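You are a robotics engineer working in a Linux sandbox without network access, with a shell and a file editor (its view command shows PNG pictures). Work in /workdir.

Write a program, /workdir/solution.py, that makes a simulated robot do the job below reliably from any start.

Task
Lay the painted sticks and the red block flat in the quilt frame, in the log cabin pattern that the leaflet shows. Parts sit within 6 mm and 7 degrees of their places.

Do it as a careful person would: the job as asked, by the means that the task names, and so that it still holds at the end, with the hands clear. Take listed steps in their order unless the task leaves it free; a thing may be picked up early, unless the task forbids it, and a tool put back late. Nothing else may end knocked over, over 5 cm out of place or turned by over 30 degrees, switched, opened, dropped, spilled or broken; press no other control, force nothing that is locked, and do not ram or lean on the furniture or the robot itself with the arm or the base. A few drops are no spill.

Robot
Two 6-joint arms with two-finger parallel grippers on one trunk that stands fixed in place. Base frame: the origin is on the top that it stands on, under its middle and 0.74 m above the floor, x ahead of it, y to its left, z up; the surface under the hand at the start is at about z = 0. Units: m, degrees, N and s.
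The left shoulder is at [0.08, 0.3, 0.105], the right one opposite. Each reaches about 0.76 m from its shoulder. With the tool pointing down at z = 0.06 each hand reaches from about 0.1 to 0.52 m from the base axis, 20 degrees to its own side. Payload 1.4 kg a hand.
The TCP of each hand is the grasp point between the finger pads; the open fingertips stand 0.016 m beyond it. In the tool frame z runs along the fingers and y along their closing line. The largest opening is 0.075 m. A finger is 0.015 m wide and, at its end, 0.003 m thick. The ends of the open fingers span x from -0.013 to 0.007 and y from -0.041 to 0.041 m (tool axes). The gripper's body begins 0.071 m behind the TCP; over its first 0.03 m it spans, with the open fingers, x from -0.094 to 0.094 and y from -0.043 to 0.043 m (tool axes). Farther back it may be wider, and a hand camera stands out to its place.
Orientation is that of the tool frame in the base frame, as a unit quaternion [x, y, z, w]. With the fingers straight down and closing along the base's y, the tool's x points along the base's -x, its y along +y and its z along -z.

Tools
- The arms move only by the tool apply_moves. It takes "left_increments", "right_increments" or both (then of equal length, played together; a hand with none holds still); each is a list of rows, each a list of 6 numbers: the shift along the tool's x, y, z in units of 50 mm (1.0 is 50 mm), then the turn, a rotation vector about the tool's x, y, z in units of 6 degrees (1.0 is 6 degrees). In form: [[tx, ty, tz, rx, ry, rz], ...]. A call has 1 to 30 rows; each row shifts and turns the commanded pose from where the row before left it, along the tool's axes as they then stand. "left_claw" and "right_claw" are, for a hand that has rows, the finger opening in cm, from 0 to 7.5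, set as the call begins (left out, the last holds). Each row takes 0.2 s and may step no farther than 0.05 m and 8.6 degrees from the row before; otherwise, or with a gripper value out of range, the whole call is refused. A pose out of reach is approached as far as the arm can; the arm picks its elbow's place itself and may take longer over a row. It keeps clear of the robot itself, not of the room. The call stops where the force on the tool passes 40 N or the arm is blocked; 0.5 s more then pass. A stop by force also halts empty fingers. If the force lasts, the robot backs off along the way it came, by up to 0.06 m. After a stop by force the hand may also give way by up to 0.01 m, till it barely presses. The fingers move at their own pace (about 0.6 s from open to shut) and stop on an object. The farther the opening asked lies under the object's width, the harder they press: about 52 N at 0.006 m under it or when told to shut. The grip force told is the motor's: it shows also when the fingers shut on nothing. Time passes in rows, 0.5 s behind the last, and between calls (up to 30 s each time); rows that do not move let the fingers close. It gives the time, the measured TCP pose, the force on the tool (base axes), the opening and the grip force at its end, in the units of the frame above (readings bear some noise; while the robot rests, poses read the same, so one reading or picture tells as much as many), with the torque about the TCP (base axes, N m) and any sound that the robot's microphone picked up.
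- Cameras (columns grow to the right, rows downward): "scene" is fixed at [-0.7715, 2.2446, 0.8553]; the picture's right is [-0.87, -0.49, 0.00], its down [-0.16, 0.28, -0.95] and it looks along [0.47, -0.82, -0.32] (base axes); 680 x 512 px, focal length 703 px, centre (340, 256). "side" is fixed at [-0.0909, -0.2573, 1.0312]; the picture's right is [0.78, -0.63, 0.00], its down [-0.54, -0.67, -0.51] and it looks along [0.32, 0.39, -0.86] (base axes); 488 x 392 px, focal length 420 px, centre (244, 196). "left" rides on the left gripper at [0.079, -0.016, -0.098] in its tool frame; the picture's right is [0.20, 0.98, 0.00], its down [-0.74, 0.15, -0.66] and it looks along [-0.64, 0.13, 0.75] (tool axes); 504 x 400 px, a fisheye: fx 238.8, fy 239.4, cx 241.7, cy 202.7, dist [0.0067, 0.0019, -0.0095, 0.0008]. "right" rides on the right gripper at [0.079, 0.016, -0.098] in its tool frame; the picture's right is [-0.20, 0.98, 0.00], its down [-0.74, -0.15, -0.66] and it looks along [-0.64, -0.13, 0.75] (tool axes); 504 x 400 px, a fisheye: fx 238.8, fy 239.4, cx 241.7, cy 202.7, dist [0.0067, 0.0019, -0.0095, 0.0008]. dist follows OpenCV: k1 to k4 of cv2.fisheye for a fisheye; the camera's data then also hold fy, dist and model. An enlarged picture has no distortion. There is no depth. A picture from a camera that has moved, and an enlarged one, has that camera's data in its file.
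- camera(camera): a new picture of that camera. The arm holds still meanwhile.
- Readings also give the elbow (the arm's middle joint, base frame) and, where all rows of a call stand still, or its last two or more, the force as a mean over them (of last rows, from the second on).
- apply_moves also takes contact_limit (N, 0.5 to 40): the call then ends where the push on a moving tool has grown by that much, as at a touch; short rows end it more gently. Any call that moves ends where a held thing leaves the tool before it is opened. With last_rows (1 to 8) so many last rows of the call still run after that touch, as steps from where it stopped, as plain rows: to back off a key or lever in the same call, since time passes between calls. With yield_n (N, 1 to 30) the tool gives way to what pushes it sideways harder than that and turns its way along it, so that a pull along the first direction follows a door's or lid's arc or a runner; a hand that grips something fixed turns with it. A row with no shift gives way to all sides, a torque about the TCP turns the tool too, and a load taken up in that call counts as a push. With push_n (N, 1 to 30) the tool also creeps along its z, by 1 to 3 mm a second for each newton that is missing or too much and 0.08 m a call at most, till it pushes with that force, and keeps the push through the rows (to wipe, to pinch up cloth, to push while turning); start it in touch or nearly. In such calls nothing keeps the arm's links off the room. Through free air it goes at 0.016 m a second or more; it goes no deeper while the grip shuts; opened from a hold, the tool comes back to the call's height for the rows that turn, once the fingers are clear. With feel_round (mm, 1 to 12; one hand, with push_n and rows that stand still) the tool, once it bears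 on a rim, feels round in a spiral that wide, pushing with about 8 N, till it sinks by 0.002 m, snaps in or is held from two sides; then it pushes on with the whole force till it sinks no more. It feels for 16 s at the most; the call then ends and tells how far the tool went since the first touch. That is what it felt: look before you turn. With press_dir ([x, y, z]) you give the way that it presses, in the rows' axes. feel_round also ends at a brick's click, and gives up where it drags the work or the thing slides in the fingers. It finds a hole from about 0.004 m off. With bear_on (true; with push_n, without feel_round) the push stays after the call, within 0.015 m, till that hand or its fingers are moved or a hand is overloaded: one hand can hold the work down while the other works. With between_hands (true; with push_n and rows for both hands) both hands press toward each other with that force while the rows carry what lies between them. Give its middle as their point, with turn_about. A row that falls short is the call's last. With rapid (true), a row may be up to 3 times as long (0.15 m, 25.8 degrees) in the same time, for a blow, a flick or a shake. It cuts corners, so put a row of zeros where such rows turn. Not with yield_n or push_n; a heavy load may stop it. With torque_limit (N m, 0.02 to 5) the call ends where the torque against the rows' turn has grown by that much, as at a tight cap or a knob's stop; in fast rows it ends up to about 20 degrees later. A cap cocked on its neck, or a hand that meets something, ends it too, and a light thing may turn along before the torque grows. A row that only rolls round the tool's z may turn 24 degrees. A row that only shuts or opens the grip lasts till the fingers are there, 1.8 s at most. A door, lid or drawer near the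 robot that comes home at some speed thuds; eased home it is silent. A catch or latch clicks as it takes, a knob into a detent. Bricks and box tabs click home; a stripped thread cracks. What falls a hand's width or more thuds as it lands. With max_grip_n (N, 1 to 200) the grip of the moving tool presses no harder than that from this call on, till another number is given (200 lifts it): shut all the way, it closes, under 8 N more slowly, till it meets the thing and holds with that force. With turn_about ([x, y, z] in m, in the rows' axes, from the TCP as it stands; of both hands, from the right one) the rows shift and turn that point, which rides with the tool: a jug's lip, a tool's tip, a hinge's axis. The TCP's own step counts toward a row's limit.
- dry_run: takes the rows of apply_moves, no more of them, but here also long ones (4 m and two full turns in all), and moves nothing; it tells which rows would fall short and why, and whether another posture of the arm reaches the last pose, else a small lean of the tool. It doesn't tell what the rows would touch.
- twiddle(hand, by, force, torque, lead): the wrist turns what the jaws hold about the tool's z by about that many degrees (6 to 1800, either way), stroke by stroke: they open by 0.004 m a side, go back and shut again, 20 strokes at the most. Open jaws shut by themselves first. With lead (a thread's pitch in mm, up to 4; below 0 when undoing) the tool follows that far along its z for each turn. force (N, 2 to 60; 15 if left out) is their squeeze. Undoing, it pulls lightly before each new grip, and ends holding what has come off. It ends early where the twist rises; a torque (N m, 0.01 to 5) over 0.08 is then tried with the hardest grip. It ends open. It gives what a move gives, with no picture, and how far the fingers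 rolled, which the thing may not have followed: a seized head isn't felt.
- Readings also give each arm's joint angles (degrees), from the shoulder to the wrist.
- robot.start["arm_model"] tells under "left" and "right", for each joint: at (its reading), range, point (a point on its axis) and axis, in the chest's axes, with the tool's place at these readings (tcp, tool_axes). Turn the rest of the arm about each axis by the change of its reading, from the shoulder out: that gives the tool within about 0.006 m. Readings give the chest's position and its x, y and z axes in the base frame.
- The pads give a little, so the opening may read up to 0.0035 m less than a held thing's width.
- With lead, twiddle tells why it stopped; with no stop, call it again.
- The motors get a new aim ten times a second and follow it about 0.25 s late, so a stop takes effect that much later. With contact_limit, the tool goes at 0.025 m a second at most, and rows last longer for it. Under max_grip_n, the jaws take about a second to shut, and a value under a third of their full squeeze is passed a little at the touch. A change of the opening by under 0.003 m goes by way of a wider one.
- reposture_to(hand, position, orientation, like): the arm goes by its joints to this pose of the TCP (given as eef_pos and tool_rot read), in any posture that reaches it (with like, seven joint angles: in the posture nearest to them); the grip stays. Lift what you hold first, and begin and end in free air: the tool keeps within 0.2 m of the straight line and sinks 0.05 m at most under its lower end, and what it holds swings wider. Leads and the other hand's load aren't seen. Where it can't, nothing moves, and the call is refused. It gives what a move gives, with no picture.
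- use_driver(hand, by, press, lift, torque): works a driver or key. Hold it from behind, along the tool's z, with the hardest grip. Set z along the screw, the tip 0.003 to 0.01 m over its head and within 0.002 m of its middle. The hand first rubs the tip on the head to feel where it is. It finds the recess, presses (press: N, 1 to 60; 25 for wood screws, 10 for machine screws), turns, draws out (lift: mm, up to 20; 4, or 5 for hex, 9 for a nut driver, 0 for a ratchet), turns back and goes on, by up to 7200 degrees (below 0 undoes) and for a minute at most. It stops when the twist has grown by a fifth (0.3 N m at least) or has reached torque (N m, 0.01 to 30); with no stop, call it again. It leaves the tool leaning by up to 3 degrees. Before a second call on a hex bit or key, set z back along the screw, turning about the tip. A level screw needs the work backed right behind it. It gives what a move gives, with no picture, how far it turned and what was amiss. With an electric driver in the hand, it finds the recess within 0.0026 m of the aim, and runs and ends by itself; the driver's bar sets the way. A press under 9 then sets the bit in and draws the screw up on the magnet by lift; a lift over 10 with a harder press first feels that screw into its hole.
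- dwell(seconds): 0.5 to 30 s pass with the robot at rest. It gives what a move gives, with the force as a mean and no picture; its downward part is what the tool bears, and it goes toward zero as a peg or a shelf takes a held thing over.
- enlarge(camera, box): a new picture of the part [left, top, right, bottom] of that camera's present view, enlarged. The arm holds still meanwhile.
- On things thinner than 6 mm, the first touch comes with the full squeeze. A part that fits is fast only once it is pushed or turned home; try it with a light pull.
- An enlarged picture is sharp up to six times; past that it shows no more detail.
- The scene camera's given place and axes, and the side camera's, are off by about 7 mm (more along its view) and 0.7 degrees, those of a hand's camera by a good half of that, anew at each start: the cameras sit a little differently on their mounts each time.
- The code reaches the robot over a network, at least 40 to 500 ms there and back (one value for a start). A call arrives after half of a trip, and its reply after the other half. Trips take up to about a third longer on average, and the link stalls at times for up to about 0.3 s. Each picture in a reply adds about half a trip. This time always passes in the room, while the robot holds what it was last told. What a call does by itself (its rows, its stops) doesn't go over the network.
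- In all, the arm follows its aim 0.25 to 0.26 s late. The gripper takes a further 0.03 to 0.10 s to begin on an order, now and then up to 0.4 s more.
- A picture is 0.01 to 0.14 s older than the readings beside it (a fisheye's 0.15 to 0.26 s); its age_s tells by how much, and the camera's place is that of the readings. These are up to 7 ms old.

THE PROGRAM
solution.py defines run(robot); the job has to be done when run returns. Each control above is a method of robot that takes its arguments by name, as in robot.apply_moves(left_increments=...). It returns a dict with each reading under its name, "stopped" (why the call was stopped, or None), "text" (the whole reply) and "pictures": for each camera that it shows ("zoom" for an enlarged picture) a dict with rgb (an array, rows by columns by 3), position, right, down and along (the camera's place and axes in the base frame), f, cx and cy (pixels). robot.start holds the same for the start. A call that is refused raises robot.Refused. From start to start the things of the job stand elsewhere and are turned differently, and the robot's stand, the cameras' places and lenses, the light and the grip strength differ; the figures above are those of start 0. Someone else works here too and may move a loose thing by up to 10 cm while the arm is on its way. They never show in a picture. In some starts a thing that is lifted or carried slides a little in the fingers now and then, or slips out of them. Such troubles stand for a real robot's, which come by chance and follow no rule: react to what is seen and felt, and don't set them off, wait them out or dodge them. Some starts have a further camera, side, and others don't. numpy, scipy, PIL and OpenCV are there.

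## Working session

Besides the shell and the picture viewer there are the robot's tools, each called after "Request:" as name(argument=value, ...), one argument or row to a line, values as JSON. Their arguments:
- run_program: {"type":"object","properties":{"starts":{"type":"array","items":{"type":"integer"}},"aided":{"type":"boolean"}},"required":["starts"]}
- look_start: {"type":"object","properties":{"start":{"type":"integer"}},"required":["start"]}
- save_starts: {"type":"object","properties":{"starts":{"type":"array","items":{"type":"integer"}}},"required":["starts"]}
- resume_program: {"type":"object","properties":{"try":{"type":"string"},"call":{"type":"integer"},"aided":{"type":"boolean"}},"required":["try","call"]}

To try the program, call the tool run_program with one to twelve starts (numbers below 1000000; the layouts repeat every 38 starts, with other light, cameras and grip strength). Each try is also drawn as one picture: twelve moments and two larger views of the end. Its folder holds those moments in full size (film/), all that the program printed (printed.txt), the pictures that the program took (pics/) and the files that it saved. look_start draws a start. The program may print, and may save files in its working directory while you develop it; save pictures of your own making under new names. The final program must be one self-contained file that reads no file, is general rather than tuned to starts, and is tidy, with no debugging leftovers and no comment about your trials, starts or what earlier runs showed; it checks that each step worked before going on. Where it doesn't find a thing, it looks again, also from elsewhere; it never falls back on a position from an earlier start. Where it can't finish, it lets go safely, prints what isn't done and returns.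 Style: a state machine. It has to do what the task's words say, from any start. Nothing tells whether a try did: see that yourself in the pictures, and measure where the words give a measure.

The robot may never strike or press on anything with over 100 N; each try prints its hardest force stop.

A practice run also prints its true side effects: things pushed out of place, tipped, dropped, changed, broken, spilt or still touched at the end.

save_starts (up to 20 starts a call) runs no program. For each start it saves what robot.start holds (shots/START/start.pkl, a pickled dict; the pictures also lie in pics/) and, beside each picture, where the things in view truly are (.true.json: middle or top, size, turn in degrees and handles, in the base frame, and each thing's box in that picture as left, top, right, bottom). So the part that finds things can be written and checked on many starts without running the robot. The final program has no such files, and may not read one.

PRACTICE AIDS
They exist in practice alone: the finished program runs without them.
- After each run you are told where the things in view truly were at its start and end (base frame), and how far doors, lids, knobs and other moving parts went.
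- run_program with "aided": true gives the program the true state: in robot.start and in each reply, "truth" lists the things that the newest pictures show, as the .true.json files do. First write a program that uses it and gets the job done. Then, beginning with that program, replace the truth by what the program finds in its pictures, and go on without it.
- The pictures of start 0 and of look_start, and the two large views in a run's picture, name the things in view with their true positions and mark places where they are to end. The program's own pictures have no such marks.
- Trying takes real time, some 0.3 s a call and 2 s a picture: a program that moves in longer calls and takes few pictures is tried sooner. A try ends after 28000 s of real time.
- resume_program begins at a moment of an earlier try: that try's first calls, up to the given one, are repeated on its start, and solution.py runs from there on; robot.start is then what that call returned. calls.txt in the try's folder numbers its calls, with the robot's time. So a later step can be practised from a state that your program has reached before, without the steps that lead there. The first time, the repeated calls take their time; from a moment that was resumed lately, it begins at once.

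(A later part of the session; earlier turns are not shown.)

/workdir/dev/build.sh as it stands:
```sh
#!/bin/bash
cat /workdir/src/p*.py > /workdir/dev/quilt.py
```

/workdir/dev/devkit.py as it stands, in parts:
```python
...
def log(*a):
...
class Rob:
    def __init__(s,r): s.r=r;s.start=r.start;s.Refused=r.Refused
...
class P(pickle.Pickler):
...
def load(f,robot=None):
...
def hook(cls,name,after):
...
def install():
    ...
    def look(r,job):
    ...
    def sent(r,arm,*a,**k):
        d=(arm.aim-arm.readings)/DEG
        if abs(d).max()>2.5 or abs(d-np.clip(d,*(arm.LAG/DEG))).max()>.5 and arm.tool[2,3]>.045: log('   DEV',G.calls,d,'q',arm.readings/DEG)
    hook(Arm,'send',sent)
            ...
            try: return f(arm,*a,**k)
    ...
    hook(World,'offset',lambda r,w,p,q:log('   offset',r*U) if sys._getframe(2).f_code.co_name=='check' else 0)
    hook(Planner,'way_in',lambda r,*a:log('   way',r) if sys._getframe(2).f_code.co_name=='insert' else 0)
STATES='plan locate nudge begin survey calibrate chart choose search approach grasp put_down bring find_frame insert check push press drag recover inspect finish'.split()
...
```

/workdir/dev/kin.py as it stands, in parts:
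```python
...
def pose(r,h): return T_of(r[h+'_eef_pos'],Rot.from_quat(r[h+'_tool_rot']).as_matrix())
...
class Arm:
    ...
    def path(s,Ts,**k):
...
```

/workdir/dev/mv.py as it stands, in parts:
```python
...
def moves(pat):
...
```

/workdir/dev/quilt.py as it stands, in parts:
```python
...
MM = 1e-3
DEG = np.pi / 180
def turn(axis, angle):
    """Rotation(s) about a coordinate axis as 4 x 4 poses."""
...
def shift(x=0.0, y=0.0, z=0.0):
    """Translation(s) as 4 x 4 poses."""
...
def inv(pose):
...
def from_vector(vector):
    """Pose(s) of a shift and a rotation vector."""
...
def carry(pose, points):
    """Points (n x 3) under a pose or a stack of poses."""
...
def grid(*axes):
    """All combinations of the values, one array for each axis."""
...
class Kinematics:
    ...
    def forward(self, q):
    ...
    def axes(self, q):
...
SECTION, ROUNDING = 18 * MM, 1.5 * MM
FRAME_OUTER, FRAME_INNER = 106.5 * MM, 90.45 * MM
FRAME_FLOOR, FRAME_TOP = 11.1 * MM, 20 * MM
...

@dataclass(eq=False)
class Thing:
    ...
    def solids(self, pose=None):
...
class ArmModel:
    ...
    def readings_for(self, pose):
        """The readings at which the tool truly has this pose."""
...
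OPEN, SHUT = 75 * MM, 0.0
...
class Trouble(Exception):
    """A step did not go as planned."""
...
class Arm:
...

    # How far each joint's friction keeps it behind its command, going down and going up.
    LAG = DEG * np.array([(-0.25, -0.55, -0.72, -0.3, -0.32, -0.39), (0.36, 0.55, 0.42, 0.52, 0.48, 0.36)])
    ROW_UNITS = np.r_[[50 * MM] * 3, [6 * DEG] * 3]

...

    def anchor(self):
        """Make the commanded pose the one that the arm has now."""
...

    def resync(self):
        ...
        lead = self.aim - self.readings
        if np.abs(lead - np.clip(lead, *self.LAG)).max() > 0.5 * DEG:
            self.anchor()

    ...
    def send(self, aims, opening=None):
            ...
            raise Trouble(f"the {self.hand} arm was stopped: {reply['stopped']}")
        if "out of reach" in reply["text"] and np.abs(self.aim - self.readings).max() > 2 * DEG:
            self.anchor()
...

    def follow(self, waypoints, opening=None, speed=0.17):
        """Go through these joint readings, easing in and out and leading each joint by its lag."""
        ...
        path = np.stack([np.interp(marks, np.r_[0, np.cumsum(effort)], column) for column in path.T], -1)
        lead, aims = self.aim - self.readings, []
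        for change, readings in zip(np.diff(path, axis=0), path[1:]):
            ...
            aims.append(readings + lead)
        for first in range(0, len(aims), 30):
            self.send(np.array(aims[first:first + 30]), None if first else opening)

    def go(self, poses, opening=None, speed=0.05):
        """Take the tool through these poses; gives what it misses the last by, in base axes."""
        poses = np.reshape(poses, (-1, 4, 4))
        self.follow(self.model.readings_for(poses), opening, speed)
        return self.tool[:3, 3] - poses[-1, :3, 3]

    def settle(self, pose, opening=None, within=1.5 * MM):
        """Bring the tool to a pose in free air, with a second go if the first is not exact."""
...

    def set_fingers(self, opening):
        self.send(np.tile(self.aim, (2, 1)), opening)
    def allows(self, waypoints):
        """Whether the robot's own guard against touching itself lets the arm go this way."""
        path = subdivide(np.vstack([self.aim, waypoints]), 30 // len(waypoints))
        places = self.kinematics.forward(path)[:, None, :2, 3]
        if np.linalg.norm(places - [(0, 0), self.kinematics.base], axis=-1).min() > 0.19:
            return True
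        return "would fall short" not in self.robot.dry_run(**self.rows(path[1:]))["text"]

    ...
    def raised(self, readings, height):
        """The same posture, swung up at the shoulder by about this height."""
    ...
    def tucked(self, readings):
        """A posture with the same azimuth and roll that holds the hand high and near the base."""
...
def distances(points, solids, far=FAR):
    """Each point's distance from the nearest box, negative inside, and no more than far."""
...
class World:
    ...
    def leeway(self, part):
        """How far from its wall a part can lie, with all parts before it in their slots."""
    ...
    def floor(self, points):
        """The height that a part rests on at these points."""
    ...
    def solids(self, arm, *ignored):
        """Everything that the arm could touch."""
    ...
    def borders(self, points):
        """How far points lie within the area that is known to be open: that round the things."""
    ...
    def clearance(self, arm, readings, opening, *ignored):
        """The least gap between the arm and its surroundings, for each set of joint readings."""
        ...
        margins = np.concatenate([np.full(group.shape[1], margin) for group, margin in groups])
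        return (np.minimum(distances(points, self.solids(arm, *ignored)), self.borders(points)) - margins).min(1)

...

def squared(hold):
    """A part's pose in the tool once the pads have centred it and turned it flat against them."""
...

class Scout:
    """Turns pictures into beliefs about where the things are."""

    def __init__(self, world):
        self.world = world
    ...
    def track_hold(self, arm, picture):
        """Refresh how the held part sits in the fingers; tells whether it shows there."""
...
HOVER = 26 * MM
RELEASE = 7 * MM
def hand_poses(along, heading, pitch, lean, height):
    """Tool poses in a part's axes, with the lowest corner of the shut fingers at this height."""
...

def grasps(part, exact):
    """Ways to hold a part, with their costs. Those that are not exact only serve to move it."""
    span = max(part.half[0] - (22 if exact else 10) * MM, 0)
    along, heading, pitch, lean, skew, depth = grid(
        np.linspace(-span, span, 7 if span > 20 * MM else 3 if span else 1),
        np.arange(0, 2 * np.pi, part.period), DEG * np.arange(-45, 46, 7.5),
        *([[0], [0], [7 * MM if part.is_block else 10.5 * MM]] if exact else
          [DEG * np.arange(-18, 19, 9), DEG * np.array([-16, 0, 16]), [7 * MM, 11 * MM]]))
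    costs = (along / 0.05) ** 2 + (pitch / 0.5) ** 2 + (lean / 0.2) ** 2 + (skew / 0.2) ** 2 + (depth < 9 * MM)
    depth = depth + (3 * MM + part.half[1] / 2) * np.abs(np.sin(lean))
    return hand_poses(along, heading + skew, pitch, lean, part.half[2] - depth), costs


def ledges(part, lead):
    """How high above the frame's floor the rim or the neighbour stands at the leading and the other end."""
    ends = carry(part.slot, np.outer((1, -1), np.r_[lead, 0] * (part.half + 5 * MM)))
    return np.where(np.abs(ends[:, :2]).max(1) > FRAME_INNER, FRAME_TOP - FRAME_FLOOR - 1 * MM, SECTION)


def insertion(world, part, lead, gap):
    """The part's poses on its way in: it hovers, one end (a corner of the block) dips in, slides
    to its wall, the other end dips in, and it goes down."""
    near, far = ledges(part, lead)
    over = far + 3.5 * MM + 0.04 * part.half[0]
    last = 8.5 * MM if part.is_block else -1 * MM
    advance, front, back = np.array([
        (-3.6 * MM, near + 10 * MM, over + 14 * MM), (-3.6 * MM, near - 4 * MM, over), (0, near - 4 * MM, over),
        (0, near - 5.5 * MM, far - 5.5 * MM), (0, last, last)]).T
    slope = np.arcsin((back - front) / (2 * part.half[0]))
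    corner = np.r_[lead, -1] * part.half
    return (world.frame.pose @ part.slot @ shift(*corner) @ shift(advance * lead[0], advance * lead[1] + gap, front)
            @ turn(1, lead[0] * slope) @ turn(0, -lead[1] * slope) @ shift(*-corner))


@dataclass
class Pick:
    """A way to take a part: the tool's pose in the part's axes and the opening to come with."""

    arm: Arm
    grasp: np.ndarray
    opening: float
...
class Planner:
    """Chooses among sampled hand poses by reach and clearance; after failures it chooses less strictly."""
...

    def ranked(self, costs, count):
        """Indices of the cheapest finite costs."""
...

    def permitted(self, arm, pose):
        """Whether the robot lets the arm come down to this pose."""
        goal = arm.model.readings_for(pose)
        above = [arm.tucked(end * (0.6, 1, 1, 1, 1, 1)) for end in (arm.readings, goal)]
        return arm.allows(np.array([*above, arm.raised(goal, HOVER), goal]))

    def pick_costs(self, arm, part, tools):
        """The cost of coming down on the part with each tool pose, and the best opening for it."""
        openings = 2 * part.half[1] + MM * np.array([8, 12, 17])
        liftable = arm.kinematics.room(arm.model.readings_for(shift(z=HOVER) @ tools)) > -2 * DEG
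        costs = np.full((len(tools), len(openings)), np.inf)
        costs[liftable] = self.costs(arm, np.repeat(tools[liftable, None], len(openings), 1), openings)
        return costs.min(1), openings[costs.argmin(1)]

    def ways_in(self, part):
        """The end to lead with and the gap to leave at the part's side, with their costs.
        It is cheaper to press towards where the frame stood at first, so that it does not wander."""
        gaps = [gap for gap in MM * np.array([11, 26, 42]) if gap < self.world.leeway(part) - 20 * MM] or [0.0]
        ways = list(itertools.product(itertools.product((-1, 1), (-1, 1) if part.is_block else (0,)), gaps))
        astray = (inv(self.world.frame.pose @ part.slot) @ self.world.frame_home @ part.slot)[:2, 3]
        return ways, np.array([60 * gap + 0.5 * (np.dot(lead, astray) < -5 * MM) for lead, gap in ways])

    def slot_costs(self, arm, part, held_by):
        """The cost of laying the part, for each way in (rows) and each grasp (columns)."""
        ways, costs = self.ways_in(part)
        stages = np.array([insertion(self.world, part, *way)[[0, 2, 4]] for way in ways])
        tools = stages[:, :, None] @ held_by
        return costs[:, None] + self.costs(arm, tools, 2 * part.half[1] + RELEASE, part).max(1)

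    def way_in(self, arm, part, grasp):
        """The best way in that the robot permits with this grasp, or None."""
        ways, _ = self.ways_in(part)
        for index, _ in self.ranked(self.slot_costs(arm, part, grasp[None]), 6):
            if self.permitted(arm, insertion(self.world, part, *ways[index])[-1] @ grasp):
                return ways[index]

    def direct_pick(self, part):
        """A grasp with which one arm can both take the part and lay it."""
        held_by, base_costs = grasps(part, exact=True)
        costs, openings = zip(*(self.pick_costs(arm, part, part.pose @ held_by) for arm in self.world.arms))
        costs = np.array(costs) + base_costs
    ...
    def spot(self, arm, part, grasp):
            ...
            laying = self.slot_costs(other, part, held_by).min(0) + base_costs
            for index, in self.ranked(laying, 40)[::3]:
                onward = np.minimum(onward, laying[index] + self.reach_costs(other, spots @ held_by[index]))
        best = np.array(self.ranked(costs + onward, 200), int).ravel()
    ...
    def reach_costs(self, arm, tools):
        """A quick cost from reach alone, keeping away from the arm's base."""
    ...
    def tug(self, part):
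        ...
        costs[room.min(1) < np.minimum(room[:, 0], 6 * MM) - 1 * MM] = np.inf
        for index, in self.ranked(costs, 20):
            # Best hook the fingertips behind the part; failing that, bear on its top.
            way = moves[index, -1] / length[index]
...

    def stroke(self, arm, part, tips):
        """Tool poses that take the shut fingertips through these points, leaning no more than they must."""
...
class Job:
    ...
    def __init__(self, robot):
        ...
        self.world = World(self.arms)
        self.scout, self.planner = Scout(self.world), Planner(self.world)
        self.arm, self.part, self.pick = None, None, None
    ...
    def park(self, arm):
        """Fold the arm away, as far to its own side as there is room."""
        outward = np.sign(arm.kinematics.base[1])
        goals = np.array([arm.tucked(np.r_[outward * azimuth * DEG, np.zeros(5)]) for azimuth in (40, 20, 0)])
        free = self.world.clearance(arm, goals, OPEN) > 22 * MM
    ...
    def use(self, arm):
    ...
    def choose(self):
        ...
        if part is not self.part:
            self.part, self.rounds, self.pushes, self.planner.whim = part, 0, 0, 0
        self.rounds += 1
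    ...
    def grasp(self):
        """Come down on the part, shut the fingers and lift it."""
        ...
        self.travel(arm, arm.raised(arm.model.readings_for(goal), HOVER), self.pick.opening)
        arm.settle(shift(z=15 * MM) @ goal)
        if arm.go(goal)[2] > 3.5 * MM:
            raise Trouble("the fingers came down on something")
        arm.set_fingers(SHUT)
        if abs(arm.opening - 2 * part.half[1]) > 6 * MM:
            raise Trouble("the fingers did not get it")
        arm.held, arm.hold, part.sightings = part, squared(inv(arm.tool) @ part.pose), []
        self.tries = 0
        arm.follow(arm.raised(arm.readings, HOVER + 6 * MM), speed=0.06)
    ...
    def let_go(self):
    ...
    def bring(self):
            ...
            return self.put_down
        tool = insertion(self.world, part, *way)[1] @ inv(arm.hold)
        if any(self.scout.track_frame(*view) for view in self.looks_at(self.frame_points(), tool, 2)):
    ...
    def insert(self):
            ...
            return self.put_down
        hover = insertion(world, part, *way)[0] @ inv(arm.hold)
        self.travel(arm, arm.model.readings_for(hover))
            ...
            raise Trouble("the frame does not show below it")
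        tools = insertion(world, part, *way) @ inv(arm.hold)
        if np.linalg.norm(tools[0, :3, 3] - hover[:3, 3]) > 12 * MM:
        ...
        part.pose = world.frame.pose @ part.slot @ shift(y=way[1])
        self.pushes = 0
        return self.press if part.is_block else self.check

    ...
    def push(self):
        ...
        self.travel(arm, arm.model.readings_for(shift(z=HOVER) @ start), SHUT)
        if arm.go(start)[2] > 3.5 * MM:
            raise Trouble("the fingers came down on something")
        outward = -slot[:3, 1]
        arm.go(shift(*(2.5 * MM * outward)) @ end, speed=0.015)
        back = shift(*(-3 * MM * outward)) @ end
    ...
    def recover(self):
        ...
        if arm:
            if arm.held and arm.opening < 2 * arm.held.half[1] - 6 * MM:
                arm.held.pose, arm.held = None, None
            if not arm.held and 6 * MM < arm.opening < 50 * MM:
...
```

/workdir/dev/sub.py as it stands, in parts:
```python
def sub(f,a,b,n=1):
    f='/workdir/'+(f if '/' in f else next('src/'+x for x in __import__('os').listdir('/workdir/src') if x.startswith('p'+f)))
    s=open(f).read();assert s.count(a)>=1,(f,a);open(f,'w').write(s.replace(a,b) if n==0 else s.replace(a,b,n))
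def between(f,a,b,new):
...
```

```bash
cd /workdir/dev; python - <<'E'
from sub import *
# ---- arm
between('60','    # How far each joint','    ROW_UNITS','''    # How far friction keeps each joint behind its command, going down and going up; and more for each N m.
    LAG = DEG * np.array([(-0.27, -0.28, -0.61, -0.44, -0.45, -0.39), (0.24, 0.3, 0.47, 0.4, 0.45, 0.37)])
    LOAD_LAG = DEG * np.outer((-0.07, 0.047), np.eye(6)[1])
''')
sub('60','''    def anchor(self):''','''    def lag(self, readings):
        return self.LAG + self.LOAD_LAG * np.abs(self.kinematics.load(readings))

    def anchor(self):''')
sub('60','np.clip(lead, *self.LAG)).max() > 0.5 * DEG','np.clip(lead, *self.lag(self.readings))).max() > 0.9 * DEG')
between('60','        lead, aims = self.aim - self.readings, []','        for first in range(0, len(aims)','''        (down, up), pull, aims = self.lag(path[-1]), np.zeros(6), []
        for change, readings in zip(np.diff(path, axis=0), path[1:]):
            pull = np.clip(pull + change / (0.6 * DEG), -1, 1)
            self.trend = np.clip(self.trend + change / (0.15 * DEG), -1, 1)
            aims.append(readings + np.where(pull > 0, up, -down) * pull)
''')
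between('60','    def settle(','    def set_fingers','''    def settle(self, pose, within=1.8 * MM, speed=0.1):
        """Bring the tool to a pose, with further goes if the first is not exact; gives the last miss."""
        for _ in range(3):
            miss = self.go(pose, speed=speed)
            if np.linalg.norm(miss) < within:
                break
        return miss

''')
sub('60','''        if "out of reach" in''','''        if self.held and self.opening < 2 * self.held.half[1] - 6 * MM:
            raise Trouble("it is no longer in the fingers")
        if "out of reach" in''')
between('60','        places = self.kinematics.forward(path)[:, None','        return "would fall short"','')
sub('60','def go(self, poses, opening=None, speed=0.05):','def go(self, poses, speed=0.05):')
sub('60','self.follow(self.model.readings_for(poses), opening, speed)','self.follow(self.model.readings_for(poses), speed=speed)')
sub('dev/devkit.py','*(arm.LAG/DEG))).max()>.5','*(arm.lag(arm.readings)/DEG))).max()>.9')
# ---- world
sub('70','''        return (np.minimum(distances(points, self.solids(arm, *ignored)), self.borders(points)) - margins).min(1)''',
'''        gaps = np.minimum(distances(points, self.solids(arm, *ignored)), self.borders(points)) - margins
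        lowest = points[np.arange(len(points)), points[..., 2].argmin(1)]
        return np.minimum(gaps.min(1), lowest[:, 2] - self.floor(lowest))''')
# ---- scout
between('75','def squared(hold):','class Scout','''def squared(part, hold):
    """A part's pose in the tool, with y across the pads, once they have centred it and turned it flat."""
    if part.is_block and abs(hold[1, 0]) > abs(hold[1, 1]):
        hold = hold @ turn(2, np.pi / 2)
    side = hold[:3, 1] * np.sign(hold[1, 1])
    out = from_vector(np.r_[0, 0, 0, np.cross(side, (0, 1, 0))]) @ hold
    out[1, 3] = 0.0
    return out


''')
# ---- planning
between('80','def grasps(','@dataclass','''def grasps(part, exact):
    """Ways to hold a part, with their costs. Those that are not exact only serve to move it."""
    span = max(part.half[0] - (22 if exact else 10) * MM, 0)
    along, heading, pitch, lean, skew, depth = grid(
        np.linspace(-span, span, 7 if span > 20 * MM else 3 if span else 1),
        np.arange(0, 2 * np.pi, part.period), DEG * np.arange(-45, 46, 7.5),
        *([[0], [0], [8 * MM if part.is_block else 11 * MM]] if exact else
          [DEG * np.arange(-18, 19, 9), DEG * np.array([-16, 0, 16]), MM * np.array([7, 10, 13])]))
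    costs = ((along / 0.05) ** 2 + (pitch / 0.5) ** 2 + (lean / 0.2) ** 2 + (skew / 0.2) ** 2
             + (not exact) * ((15 * MM - depth) / (4 * MM)) ** 2)
    depth = depth + (3 * MM + part.half[1] / 2) * np.abs(np.sin(lean))
    return hand_poses(along, heading + skew, pitch, lean, part.half[2] - depth), costs


@dataclass
class Way:
    """A way into a part's slot: the end (a corner of the block) that leads, the gap that is left
    for a finger at its side, and by how much the part is turned round."""

    part: Part
    lead: np.ndarray
    gap: float
    flip: float

    @property
    def ends(self):
        """The leading and the other end, in the slot's axes."""
        return np.outer((1, -1), np.r_[self.lead, 0] * self.part.half)

    @property
    def ledges(self):
        """How high above the frame's floor the rim or the neighbour stands at each end."""
        beyond = carry(self.part.slot, self.ends + 5 * MM * np.sign(self.ends))
        return np.where(np.abs(beyond[:, :2]).max(1) > FRAME_INNER, FRAME_TOP - FRAME_FLOOR - 1 * MM, SECTION)

    @property
    def release_height(self):
        return 9.5 * MM if self.part.is_block else -1 * MM

    def stages(self, frame):
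        """The part's poses on its way in: it hovers, the leading end dips in and slides to its wall,
        the other end dips in, and it goes down."""
        (near, far), length, last = self.ledges, 2 * self.part.half[0], self.release_height
        dip = min(length / 6, 9 * MM)
        low, over = max(near - dip, 1.5 * MM), far + 4 * MM + 0.02 * length
        advance, front, back = np.array([
            (-5 * MM, near + 10 * MM, over + 14 * MM), (-5 * MM, low, over), (0, low, over),
            (0, low - 1 * MM, max(far - dip, 1.5 * MM) - 1 * MM), (0, last, last)]).T
        slope = np.arcsin((back - front) / length)
        corner = self.ends[0] - (0, 0, self.part.half[2])
        return (frame @ self.part.slot @ shift(*corner)
                @ shift(advance * self.lead[0], advance * self.lead[1] + self.gap, front)
                @ turn(1, self.lead[0] * slope) @ turn(0, -self.lead[1] * slope) @ shift(*-corner) @ turn(2, self.flip))

    def heights(self, frame, pose):
        """How high above the frame's floor the ends of the part are in this pose."""
        return carry(inv(frame @ self.part.slot) @ pose @ turn(2, -self.flip), self.ends)[:, 2]


''')
between('80','    def __init__(self, world):','    def ranked','''    def __init__(self, world, use):
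        self.world, self.use, self.random = world, use, np.random.default_rng(0)
        self.whim, self.failures = 0, []

    def costs(self, arm, poses, opening, *ignored):
        """Dear near a joint's end, an obstacle or a pose that has failed; infinite where the tool cannot be."""
        tools = poses.reshape(-1, 4, 4)
        readings = arm.model.readings_for(tools)
        room = arm.kinematics.room(readings)
        gaps = np.zeros(len(room))
        openings = np.broadcast_to(opening, poses.shape[:-2]).ravel()
        reachable = np.flatnonzero(room > 0)
        for first in range(0, len(reachable), 1000):
            some = reachable[first:first + 1000]
            gaps[some] = self.world.clearance(arm, readings[some], openings[some], *ignored)
        costs = (8 * DEG / (np.abs(room) + 4 * DEG)) ** 2 + (4 * MM / np.maximum(gaps, 0.5 * MM)) ** 2
        for failed in (tool for culprit, tool in self.failures if culprit is arm):
            apart = ((tools - failed) ** 2).sum(1)
            costs += np.exp(-apart[:, 3] / 0.06 ** 2) * (2 + 4 * np.exp(-apart[:, :3].sum(1) / 0.15))
        return np.where(gaps > 0.7 * MM, costs, np.inf).reshape(poses.shape[:-2])

''')
between('80','    def permitted(','    def direct_pick','''    def permitted(self, arm, pose):
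        """Whether the robot lets the arm come down to this pose, once the other arm is out of the way."""
        self.use(arm)
        goal = arm.model.readings_for(pose)
        above = [arm.tucked(end * (0.6, 1, 1, 1, 1, 1)) for end in (arm.readings, goal)]
        return arm.allows(np.array([*above, arm.raised(goal, HOVER), goal]))

    def pick_costs(self, arm, part, tools):
        """The cost of coming down on the part with each tool pose, and the best opening for it.
        The fingers must be free all the way from that opening to the part's sides."""
        openings = 2 * part.half[1] + MM * np.array([8, 12, 17])
        free = arm.kinematics.room(arm.model.readings_for(shift(z=HOVER) @ tools)) > -2 * DEG
        free[free] = np.isfinite(self.costs(arm, tools[free], 2 * part.half[1] + 1 * MM, part))
        costs = np.full((len(tools), len(openings)), np.inf)
        costs[free] = self.costs(arm, np.repeat(tools[free, None], len(openings), 1), openings)
        blocked_before = np.isinf(costs[:, 1]) & np.isinf(costs[:, 0])
        costs[blocked_before] = np.inf
        return costs.min(1), openings[costs.argmin(1)]

    def ways_in(self, part):
        """The ways into the part's slot, with their costs.
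        It is cheaper to press towards where the frame stood at first, so that it does not wander."""
        gaps = [gap for gap in MM * np.array([12, 26, 42]) if gap < self.world.leeway(part) - 20 * MM] or [0.0]
        ways = [Way(part, np.array(lead), gap, flip) for gap in gaps for flip in np.arange(0, 2 * np.pi, part.period)
                for lead in itertools.product((-1, 1), (-1, 1) if part.is_block else (0,))]
        astray = (inv(self.world.frame.pose @ part.slot) @ self.world.frame_home @ part.slot)[:2, 3]
        return ways, np.array([60 * way.gap + 0.5 * (way.lead @ astray < -5 * MM) for way in ways])

    def slot_costs(self, arm, part, held_by):
        """The cost of laying the part, for each way in (rows) and each grasp (columns)."""
        ways, costs = self.ways_in(part)
        stages = np.array([way.stages(self.world.frame.pose)[[0, 2, 4]] for way in ways])
        tools = stages[:, :, None] @ held_by
        return costs[:, None] + self.costs(arm, tools, 2 * part.half[1] + RELEASE, part).max(1)

    def way_in(self, arm, part, grasp):
        """The best way in that the robot permits with this grasp, or None."""
        ways, _ = self.ways_in(part)
        for index, _ in self.ranked(self.slot_costs(arm, part, grasp[None]), 6):
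            if self.permitted(arm, ways[index].stages(self.world.frame.pose)[-1] @ grasp):
                return ways[index]

''')
sub('80','''            for index, in self.ranked(laying, 40)[::3]:
                onward = np.minimum(onward, laying[index] + self.reach_costs(other, spots @ held_by[index]))''',
'''            for index, in self.ranked(laying, 60)[::3]:
                onward = np.minimum(onward, laying[index] + self.reach_costs(other, spots @ held_by[index]))''')
between('80','        for index, in self.ranked(costs, 20):\n            # Best hook','    def stroke','''        ways = moves[:, -1] / length[:, None]
        edges = (part.half[:2] / (np.abs(ways @ part.pose[:3, :2]) + 1e-9)).min(1)
        # Best hook the fingertips behind the part; failing that, bear on its top.
        for behind, count in [(edges + 9 * MM, 6), (0 * edges, 20), (5 * MM - edges, 20)]:
            for index, in self.ranked(costs, count):
                tips = centre + moves[index] - behind[index] * ways[index] + (0, 0, part.half[2] - 9 * MM)
                tools = self.stroke(arm, part, tips)
                if tools is not None:
                    return arm, tools
        raise Trouble("no hand can get at it")

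''')
# ---- job
sub('90','Planner(self.world)','Planner(self.world, self.use)')
sub('90','''        outward = np.sign(arm.kinematics.base[1])
''','''        if arm.rest is arm.readings and self.shots:
            return
        outward = np.sign(arm.kinematics.base[1])
''')
sub('90','self.part, self.rounds, self.pushes, self.planner.whim = part, 0, 0, 0','self.part, self.rounds, self.pushes = part, 0, 0\n            self.planner.whim, self.planner.failures = 0, []')
between('90','        arm.settle(shift(z=15 * MM) @ goal)','        self.tries = 0','''        arm.settle(shift(z=15 * MM) @ goal)
        if arm.settle(goal, 3 * MM, 0.04)[2] > 4 * MM:
            raise Trouble("the fingers came down on something")
        arm.set_fingers(SHUT)
        if not -4 * MM < arm.opening - 2 * part.half[1] < 1.3 * MM:
            raise Trouble(f"the fingers shut to {arm.opening / MM:.0f} mm, which is not its width")
        arm.held, arm.hold, part.sightings = part, squared(part, inv(arm.tool) @ part.pose), []
''')
sub('90','tool = insertion(self.world, part, *way)[1] @ inv(arm.hold)','tool = way.stages(self.world.frame.pose)[1] @ inv(arm.hold)')
sub('90','hover = insertion(world, part, *way)[0] @ inv(arm.hold)','hover = way.stages(world.frame.pose)[0] @ inv(arm.hold)')
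between('90','        tools = insertion(world, part, *way) @ inv(arm.hold)','        self.pushes = 0\n        return self.press if part.is_block','''        frame = world.frame.pose
        tools = way.stages(frame) @ inv(arm.hold)
        if np.linalg.norm(tools[0, :3, 3] - hover[:3, 3]) > 12 * MM:
            return self.bring
        goal = way.heights(frame, tools[1] @ arm.hold)[0]
        arm.settle(shift(z=way.ledges[0] + 4 * MM - goal) @ tools[1])
        arm.settle(tools[1], 3 * MM, 0.02)
        if way.heights(frame, arm.tool @ arm.hold)[0] > (goal + 2 * way.ledges[0]) / 3:
            raise Trouble("its first end did not dip in")
        # Stay pressed to the wall while the other end dips, then ease off, or friction holds the part up.
        lead = (frame @ part.slot)[:3, :2] * way.lead
        reach = np.abs(way.lead) * 4.5 * MM
        arm.go(shift(*lead @ reach) @ tools[2], speed=0.012)
        wall = reach + lead.T @ arm.go(shift(*lead @ reach) @ tools[3], speed=0.012)
        arm.go(shift(*lead @ (wall - 0.5 * MM)) @ tools[4], speed=0.015)
        scout.track_hold(arm, self.look()[1])
        if np.any(way.heights(frame, arm.tool @ arm.hold) > (way.ledges + way.release_height) / 2 + 1.5 * MM):
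            raise Trouble("it did not go down")
        self.let_go()
        part.pose = frame @ part.slot @ shift(y=way.gap)
''')
sub('90','shift(*(2.5 * MM * outward))','shift(*(3.5 * MM * outward))')
sub('90','if arm.go(start)[2] > 3.5 * MM:','if arm.settle(start, 3 * MM, 0.05)[2] > 4.5 * MM:')
sub('90','''        if arm:
            if arm.held and arm.opening''','''        if arm:
            self.planner.failures.append((arm, arm.tool))
            if arm.held and arm.opening''')
sub('dev/devkit.py',"log('   way',r)","log('   way',r and (r.lead,r.gap,round(r.flip/DEG)))")
sub('dev/devkit.py',"""    hook(Planner,'way_in'""","""    hook(Way,'heights',lambda r,*a:log('   heights',r*1e3,a[0].ledges*1e3))
    hook(Planner,'way_in'""")
E
./build.sh; cat t26.py
```

```text
from lib import *
import collections
L=pickle.load(open('lay.pkl','rb'))
class R:
    def __init__(s,n): s.start=pickle.load(open(f'../shots/{n}/start.pkl','rb'))
Arm.allows=lambda s,w:True
def setup(s):
    r=R(s);arms=[Arm(r,h) for h in('left','right')]
    for a in arms: a.model.errors[:]=0;a.readings=a.tucked(a.readings);a.readings[0]=0
    w=World(arms);T=L[s];f=T['quilt frame'];w.frame.pose=w.frame_home=flat_pose(*f['centre'][:2],wrap(f['yaw']*DEG,np.pi/2))
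    ys=[t['centre'][1] for n,t in T.items() if t['centre'][2]>.012];y0=f['centre'][1]
    w.trays=[make_tray(flat_pose(.351,y0+d,0),np.array([.158,.1395])) for d in(-.29,.29)];w.leaflet=make_leaflet(flat_pose(.54,y0,0))
    for p in w.parts:
        if p.name in T: p.pose=flat_pose(*T[p.name]['centre'][:2],T[p.name]['yaw']*DEG,T[p.name]['centre'][2])
    return w
if __name__=='__main__':
  for s in [int(x) for x in sys.argv[1:]]:
    w=setup(s);P=Planner(w);out=[];t0=time.time()
    for p in w.parts:
        cl=lambda a:setattr(a,'link_solids',lambda q:[])
        for a in w.arms: cl(a)
        if p.pose is None:
            hb,bc=grasps(p,True);c=min((P.slot_costs(a,p,hb).min(0)+bc).min() for a in w.arms);out.append('%.0f'%c)
        else:
            r=min(np.linalg.norm(p.pose[:2,3]-a.kinematics.base) for a in w.arms);k=P.direct_pick(p)
            if k: out.append('.')
            else:
                k=P.relay_pick(p)
                if k:
                    p.pose=P.spot(k.arm,p,k.grasp);out.append(k.arm.hand[0]+('%.0f'%(r*100))+('' if P.direct_pick(p) else '?'))
                else: out.append('X%s%.0f'%(p.name[0]+p.paint[:3],r*100))
        w.set_laid(w.laid+[p])
    print(s,'%.0fs'%(time.time()-t0),' '.join(out),flush=True)
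```

```bash
cd /workdir; ls; ls src dev; wc -l src/*.py dev/quilt.py; cat dev/build.sh; cat solution.py
```

```text
dev
pics
runs
shots
solution.py
src
start0
v
dev:
__pycache__
build.sh
cal.pkl
cal_true.pkl
cal_true2.pkl
cam.py
cams.pkl
devkit.py
dist.py
fit0.py
kin.py
lag.pkl
lay.pkl
lg.sh
lib.py
mont.py
mv.py
obs.pkl
ofs.py
probe_control.py
quilt.py
show.py
sol_dev.py
sub.py
sum.py
summ.py
t1.py
t10.py
t11.py
t12.py
t13.py
t14.py
t15.py
t16.py
t17.py
t18.py
t19.py
t2.py
t20.py
t21.py
t22.py
t23.py
t24.py
t25.py
t26.py
t27.py
t28.py
t29.py
t3.py
t30.py
t31.py
t32.py
t33.py
t34.py
t35.py
t36.py
t37.py
t38.py
t39.py
t4.py
t40.py
t41.py
t42.py
t5.py
t6.py
t7.py
t8.py
t9.py

src:
p00_head.py
p10_geometry.py
p20_kinematics.py
p30_things.py
p40_vision.py
p50_calibration.py
p60_arm.py
p70_world.py
p75_scout.py
p80_planning.py
p90_job.py
    10 src/p00_head.py
    89 src/p10_geometry.py
    85 src/p20_kinematics.py
   119 src/p30_things.py
   263 src/p40_vision.py
   172 src/p50_calibration.py
   151 src/p60_arm.py
   153 src/p70_world.py
   137 src/p75_scout.py
   283 src/p80_planning.py
   422 src/p90_job.py
  1884 dev/quilt.py
  3768 total
#!/bin/bash
cat /workdir/src/p*.py > /workdir/dev/quilt.py
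import sys
sys.path.insert(0,'/workdir/dev')
import devkit
def run(robot):
    devkit.main(robot,until=lambda job,n:job.troubles>8 or job.rounds>9)
```

```bash
cd /workdir; cat src/p00_head.py src/p10_geometry.py src/p20_kinematics.py src/p30_things.py
```

```text
"""Lay the painted sticks and the red block in the quilt frame, in the log cabin pattern."""

import contextlib
import itertools
from dataclasses import dataclass, field

import cv2
import numpy as np
from scipy.spatial.transform import Rotation

# --------------------------------------------------------------------------- geometry

MM = 1e-3
DEG = np.pi / 180


def turn(axis, angle):
    """Rotation(s) about a coordinate axis as 4 x 4 poses."""
    angle = np.asarray(angle, float)
    out = np.tile(np.eye(4), angle.shape + (1, 1))
    i, j = (axis + 1) % 3, (axis + 2) % 3
    out[..., i, i] = out[..., j, j] = np.cos(angle)
    out[..., j, i] = np.sin(angle)
    out[..., i, j] = -np.sin(angle)
    return out


def shift(x=0.0, y=0.0, z=0.0):
    """Translation(s) as 4 x 4 poses."""
    offset = np.stack(np.broadcast_arrays(x, y, z), -1)
    out = np.tile(np.eye(4), offset.shape[:-1] + (1, 1))
    out[..., :3, 3] = offset
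    return out


def make_pose(position, rotation):
    u, _, vt = np.linalg.svd(rotation)
    out = shift(*position)
    out[:3, :3] = u @ vt
    return out


def flat_pose(x, y, yaw, z=0.0):
    return shift(x, y, z) @ turn(2, yaw)


def yaw_of(pose):
    return np.arctan2(pose[..., 1, 0], pose[..., 0, 0])


def wrap(angle, period=2 * np.pi):
    return (angle + period / 2) % period - period / 2


def inv(pose):
    out = np.zeros_like(pose)
    out[..., :3, :3] = np.swapaxes(pose[..., :3, :3], -1, -2)
    out[..., :3, 3:] = -out[..., :3, :3] @ pose[..., :3, 3:]
    out[..., 3, 3] = 1.0
    return out


def from_vector(vector):
    """Pose(s) of a shift and a rotation vector."""
    vector = np.array(vector, float)
    out = shift(*np.moveaxis(vector[..., :3], -1, 0))
    rotation = Rotation.from_rotvec(vector[..., 3:].reshape(-1, 3)).as_matrix()
    out[..., :3, :3] = rotation.reshape(out[..., :3, :3].shape)
    return out


def to_vector(pose):
    """Shift and rotation vector of a pose or of a stack of poses."""
    rotation = Rotation.from_matrix(pose[..., :3, :3].reshape(-1, 3, 3)).as_rotvec()
    return np.concatenate([pose[..., :3, 3], rotation.reshape(pose.shape[:-2] + (3,))], -1)


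def carry(pose, points):
    """Points (n x 3) under a pose or a stack of poses."""
    return np.asarray(points) @ np.swapaxes(pose[..., :3, :3], -1, -2) + pose[..., None, :3, 3]


def between(start, end, share):
    """The pose that lies a share of the straight way from start to end."""
    return start @ from_vector(share * to_vector(inv(start) @ end))


def grid(*axes):
    """All combinations of the values, one array for each axis."""
    return [values.ravel() for values in np.meshgrid(*axes, indexing="ij")]


def box_corners(half):
    return np.stack(grid(*[(-1, 1)] * 3), -1) * half


DOWN = turn(1, np.pi)


# --------------------------------------------------------------------------- arm model

class Kinematics:
    """Closed-form model of one arm: azimuth, three pitch joints, sideways tilt and roll."""

    JOINTS = [0, 1, 3, 4, 5, 6]

    def __init__(self, start, hand):
        model = start["arm_model"][hand]
        chest = np.array(start["chest position"])
        points = np.array(model["point"])[self.JOINTS] + chest
        axes = np.array(model["axis"])[self.JOINTS]
        tool = make_pose(model["tcp"] + chest, np.array(model["tool_axes"]).T)
        wrist = points[4] + axes[4] * (axes[4] @ (points[5] - points[4]))
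        self.base = points[0, :2]
        self.shoulder = np.linalg.norm(points[1, :2] - self.base), points[1, 2]
        self.links = np.linalg.norm(np.diff([*points[1:4], wrist], axis=0), axis=1)
        self.tcp = tool[:3, :3].T @ (tool[:3, 3] - wrist)
        q = self.inverse(tool)
        self.sign = np.sign((self.axes(q) * axes).sum(1))
        self.zero = q - self.sign * np.array(model["at"])[self.JOINTS] * DEG
        ranges = np.array(model["range"])[self.JOINTS] * DEG
        self.low, self.high = (np.sort(self.zero[:, None] + self.sign[:, None] * ranges) + (6 * DEG, -6 * DEG)).T
        self.low[2] = 12 * DEG

    def frames(self, q):
        """Poses at the shoulder, the elbow, the forearm's end, the wrist and the TCP."""
        q = np.moveaxis(q, -1, 0)
        shoulder = (shift(*self.base) @ turn(2, q[0])
                    @ shift(self.shoulder[0], 0, self.shoulder[1]) @ turn(1, q[1]))
        elbow = shoulder @ shift(z=self.links[0]) @ turn(1, q[2])
        forearm = elbow @ shift(z=self.links[1]) @ turn(1, q[3])
        wrist = forearm @ shift(z=self.links[2]) @ turn(0, q[4])
        return shoulder, elbow, forearm, wrist, wrist @ turn(2, q[5]) @ shift(*self.tcp)

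    def forward(self, q):
        return self.frames(q)[-1]

    def axes(self, q):
        shoulder, _, _, wrist, _ = self.frames(q)
        return np.array([(0, 0, 1)] + [shoulder[:3, 1]] * 3 + [wrist[:3, 0], wrist[:3, 2]])

    def inverse(self, pose):
        """Joint angles with the elbow up; NaN where the pose is out of reach."""
        wrist = pose[..., :3, 3] - pose[..., :3, :3] @ self.tcp
        x, y = wrist[..., 0] - self.base[0], wrist[..., 1] - self.base[1]
        azimuth = np.arctan2(y, x)
        local = turn(2, -azimuth) @ pose
        pitch = np.arctan2(local[..., 0, 2], local[..., 2, 2]) % (2 * np.pi)
        tilt = np.arcsin(np.clip(-local[..., 1, 2], -1, 1))
        roll = np.arctan2(local[..., 1, 0], local[..., 1, 1])
        upper, lower, last = self.links
        out = np.hypot(x, y) - self.shoulder[0] - last * np.sin(pitch)
        up = wrist[..., 2] - self.shoulder[1] - last * np.cos(pitch)
        cosine = (out ** 2 + up ** 2 - upper ** 2 - lower ** 2) / (2 * upper * lower)
        elbow = np.arccos(np.where(np.abs(cosine) <= 1, cosine, np.nan))
        lift = np.arctan2(out, up) - np.arctan2(lower * np.sin(elbow), upper + lower * cosine)
        return np.stack([azimuth, lift, elbow, pitch - lift - elbow, tilt, roll], -1)

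    def room(self, q):
        """The least angle left of the joints' working ranges; negative where there is no solution."""
        return np.nan_to_num(np.minimum(q - self.low, self.high - q).min(-1), nan=-1.0)

    def load(self, q):
        """Rough torque of the arm's own weight about each joint."""
        shoulder, elbow, forearm, wrist, tool = (f[..., :3, :] for f in self.frames(q))
        hand = tool[..., 3] - 0.11 * tool[..., 2] - 0.04 * tool[..., 0]
        masses = [(1.4, (shoulder[..., 3] + elbow[..., 3]) / 2),
                  (1.2, (elbow[..., 3] + forearm[..., 3]) / 2), (0.45, wrist[..., 3]), (1.0, hand)]
        torques = np.zeros(q.shape)
        for k, (frame, axis) in enumerate([(shoulder, 1), (elbow, 1), (forearm, 1), (wrist, 0)]):
            lever = sum(mass * (centre - frame[..., 3]) for mass, centre in masses[k:])
            torques[..., k + 1] = 9.81 * (lever[..., 0] * frame[..., 1, axis]
                                          - lever[..., 1] * frame[..., 0, axis])
        return torques

    def read(self, reply, hand):
        """Joint angles of a reply, sharpened with its finer TCP position."""
        q = self.zero + self.sign * np.array(reply[f"{hand}_joint angles"])[self.JOINTS] * DEG
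        places = self.forward(q + np.vstack([np.zeros(6), 1e-5 * np.eye(6)]))[:, :3, 3]
        slope = (places[1:] - places[0]).T / 1e-5
        miss = np.array(reply[f"{hand}_eef_pos"]) - places[0]
        return q + slope.T @ np.linalg.solve(slope @ slope.T + 0.02 * np.eye(3), miss)


# --------------------------------------------------------------------------- things

# Colours of upward faces, as multiples of the table's grey.
PAINTS = {
    "red": (1.07, 0.23, 0.30), "yellow": (1.42, 1.23, 0.55), "teal": (0.30, 0.95, 1.06),
    "pink": (1.45, 1.06, 1.14), "purple": (0.56, 0.43, 0.75), "beige": (1.25, 1.08, 0.84),
    "blue": (0.58, 0.72, 1.01), "white": (1.40, 1.41, 1.49), "black": (0.25, 0.25, 0.26),
    "brown": (0.86, 0.65, 0.50), "green": (0.84, 0.95, 0.84), "grey": (0.92, 0.92, 0.92),
}
DARK_PAINTS = ("black",)
SECTION, ROUNDING = 18 * MM, 1.5 * MM
FRAME_OUTER, FRAME_INNER = 106.5 * MM, 90.45 * MM
FRAME_FLOOR, FRAME_TOP = 11.1 * MM, 20 * MM
TRAY_FLOOR, TRAY_TOP, TRAY_RIM = 5 * MM, 14 * MM, 5 * MM
LEAFLET_SLANT = turn(1, -62 * DEG)


class Outline:
    """The edge of a painted rectangle that faces up, as points with outward normals.

    Its edges may be rounded, and with a depth it stands for the silhouette of the box beneath it.
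    """

    def __init__(self, half_x, half_y, z, paint, rounding=0.0, depth=0.0, place=np.eye(4)):
        self.half, self.z, self.paint = np.array([half_x, half_y]), z, paint
        self.rounding, self.depth, self.centred = rounding, depth, not place[:3, 3].any()
        points, normals, sides = [], [], []
        for side, (out, along) in enumerate([(half_x, half_y), (half_y, half_x)] * 2):
            steps = np.linspace(-1, 1, int(np.clip(along / (2 * MM), 6, 36))) * (along - 3.2 * MM)
            facing = place @ turn(2, side * np.pi / 2)
            points.append(carry(facing, np.stack(np.broadcast_arrays(out, steps, z), -1)))
            normals += [facing[:3, 0]] * len(steps)
            sides += [side] * len(steps)
        self.points, self.normals, self.sides = np.vstack(points), np.array(normals), np.array(sides)

    def seen_from(self, eye):
        """Where the edge shows from an eye (or a stack of them) in the thing's axes."""
        ray = eye[..., None, :] - self.points
        angle = np.pi / 2 + np.arctan2((ray * self.normals).sum(-1), ray[..., 2])[..., None]
        angle = np.clip(angle, 0, np.pi if self.depth else 50 * DEG)
        down = self.rounding * (1 - np.cos(angle)) + (self.depth - 2 * self.rounding) * (angle > np.pi / 2)
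        return self.points - self.normals * self.rounding * (1 - np.sin(angle)) - down * (0, 0, 1)


@dataclass(eq=False)
class Thing:
    """Something on the table: its outlines, its solid boxes (pose, half sizes) and its pose."""

    name: str
    outlines: list
    boxes: list
    period: float = np.pi
    rest: float = 0.0
    pose: np.ndarray = None

    def solids(self, pose=None):
        pose = self.pose if pose is None else pose
        return [] if pose is None else [(pose @ place, half) for place, half in self.boxes]

    def covers(self, points, pose=None):
        """Which points lie within its extent, seen from above."""
        pose = self.pose if pose is None else pose
        extent = np.max([np.abs(carry(place, box_corners(half))).max(0) for place, half in self.boxes], 0)
        return (np.abs((points - pose[:3, 3]) @ pose[:3, :3]) < extent)[..., :2].all(-1)


def rim_boxes(half_x, half_y, width, height):
    return [(turn(2, side * np.pi / 2) @ shift(out - width / 2, 0, height / 2),
             np.array([width / 2, along, height / 2]))
            for side, (out, along) in enumerate([(half_x, half_y), (half_y, half_x)] * 2)]


def make_frame(laid=()):
    """The frame, with the parts that lie in their slots as further outlines and boxes."""
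    outlines = [Outline(FRAME_OUTER, FRAME_OUTER, FRAME_TOP, "brown")]
    if len(laid) < 4:
        outlines.append(Outline(*[FRAME_INNER - 0.3 * MM] * 2, FRAME_FLOOR + 1 * MM, "beige"))
    outlines += [Outline(*part.half, part.paint, ROUNDING, place=part.slot) for part in laid[-6:]]
    boxes = rim_boxes(FRAME_OUTER, FRAME_OUTER, FRAME_OUTER - FRAME_INNER, FRAME_TOP)
    boxes += [(part.slot, part.half) for part in laid]
    return Thing("quilt frame", outlines, boxes, 2 * np.pi if laid else np.pi / 2)


def make_tray(pose, half):
    return Thing("tray", [], rim_boxes(*half, TRAY_RIM, TRAY_TOP), pose=pose)


def make_leaflet(pose):
    """The leaflet with the room behind it that its stand takes, and a margin."""
    board = LEAFLET_SLANT @ shift(0.15, 0, -0.085), np.array([0.16, 0.217, 0.09])
    return Thing("leaflet", [], [board], pose=pose)


class Part(Thing):
    """A stick or the block. Its slot is its pose in the frame, with y towards the middle."""

    def __init__(self, name, paint, length, width, slot):
        self.paint, self.slot, self.is_block = paint, slot, length == width
        self.half, self.sightings = np.array([length, width, SECTION]) / 2, []
        outline = Outline(*self.half, paint, ROUNDING, SECTION if paint in DARK_PAINTS else 0.0)
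        super().__init__(name, [outline], [(np.eye(4), self.half)],
                         period=np.pi / 2 if self.is_block else np.pi, rest=SECTION / 2)


def make_parts():
    """The leaflet's parts in its order: ring by ring from the outside, the block last."""
    parts, level = [], FRAME_FLOOR + SECTION / 2
    rings = [("black", "white"), ("blue", "beige"), ("purple", "pink"), ("teal", "yellow")]
    for ring, (dark, light) in enumerate(rings):
        span = (10 - 2 * ring) * SECTION
        wall = FRAME_INNER - ring * SECTION
        sides = [("long", dark, 0, 0.0), ("short", dark, 1, -0.5),
                 ("long", light, 1, -0.5), ("short", light, 2, 0.0)]
        for side, (size, paint, shorter, along) in enumerate(sides):
            slot = turn(2, -(side + 1) * np.pi / 2) @ shift(along * SECTION, SECTION / 2 - wall, level)
            parts.append(Part(f"{size} {paint} stick", paint, span - shorter * SECTION, SECTION, slot))
    return parts + [Part("red block", "red", 2 * SECTION, 2 * SECTION, shift(z=level))]
```

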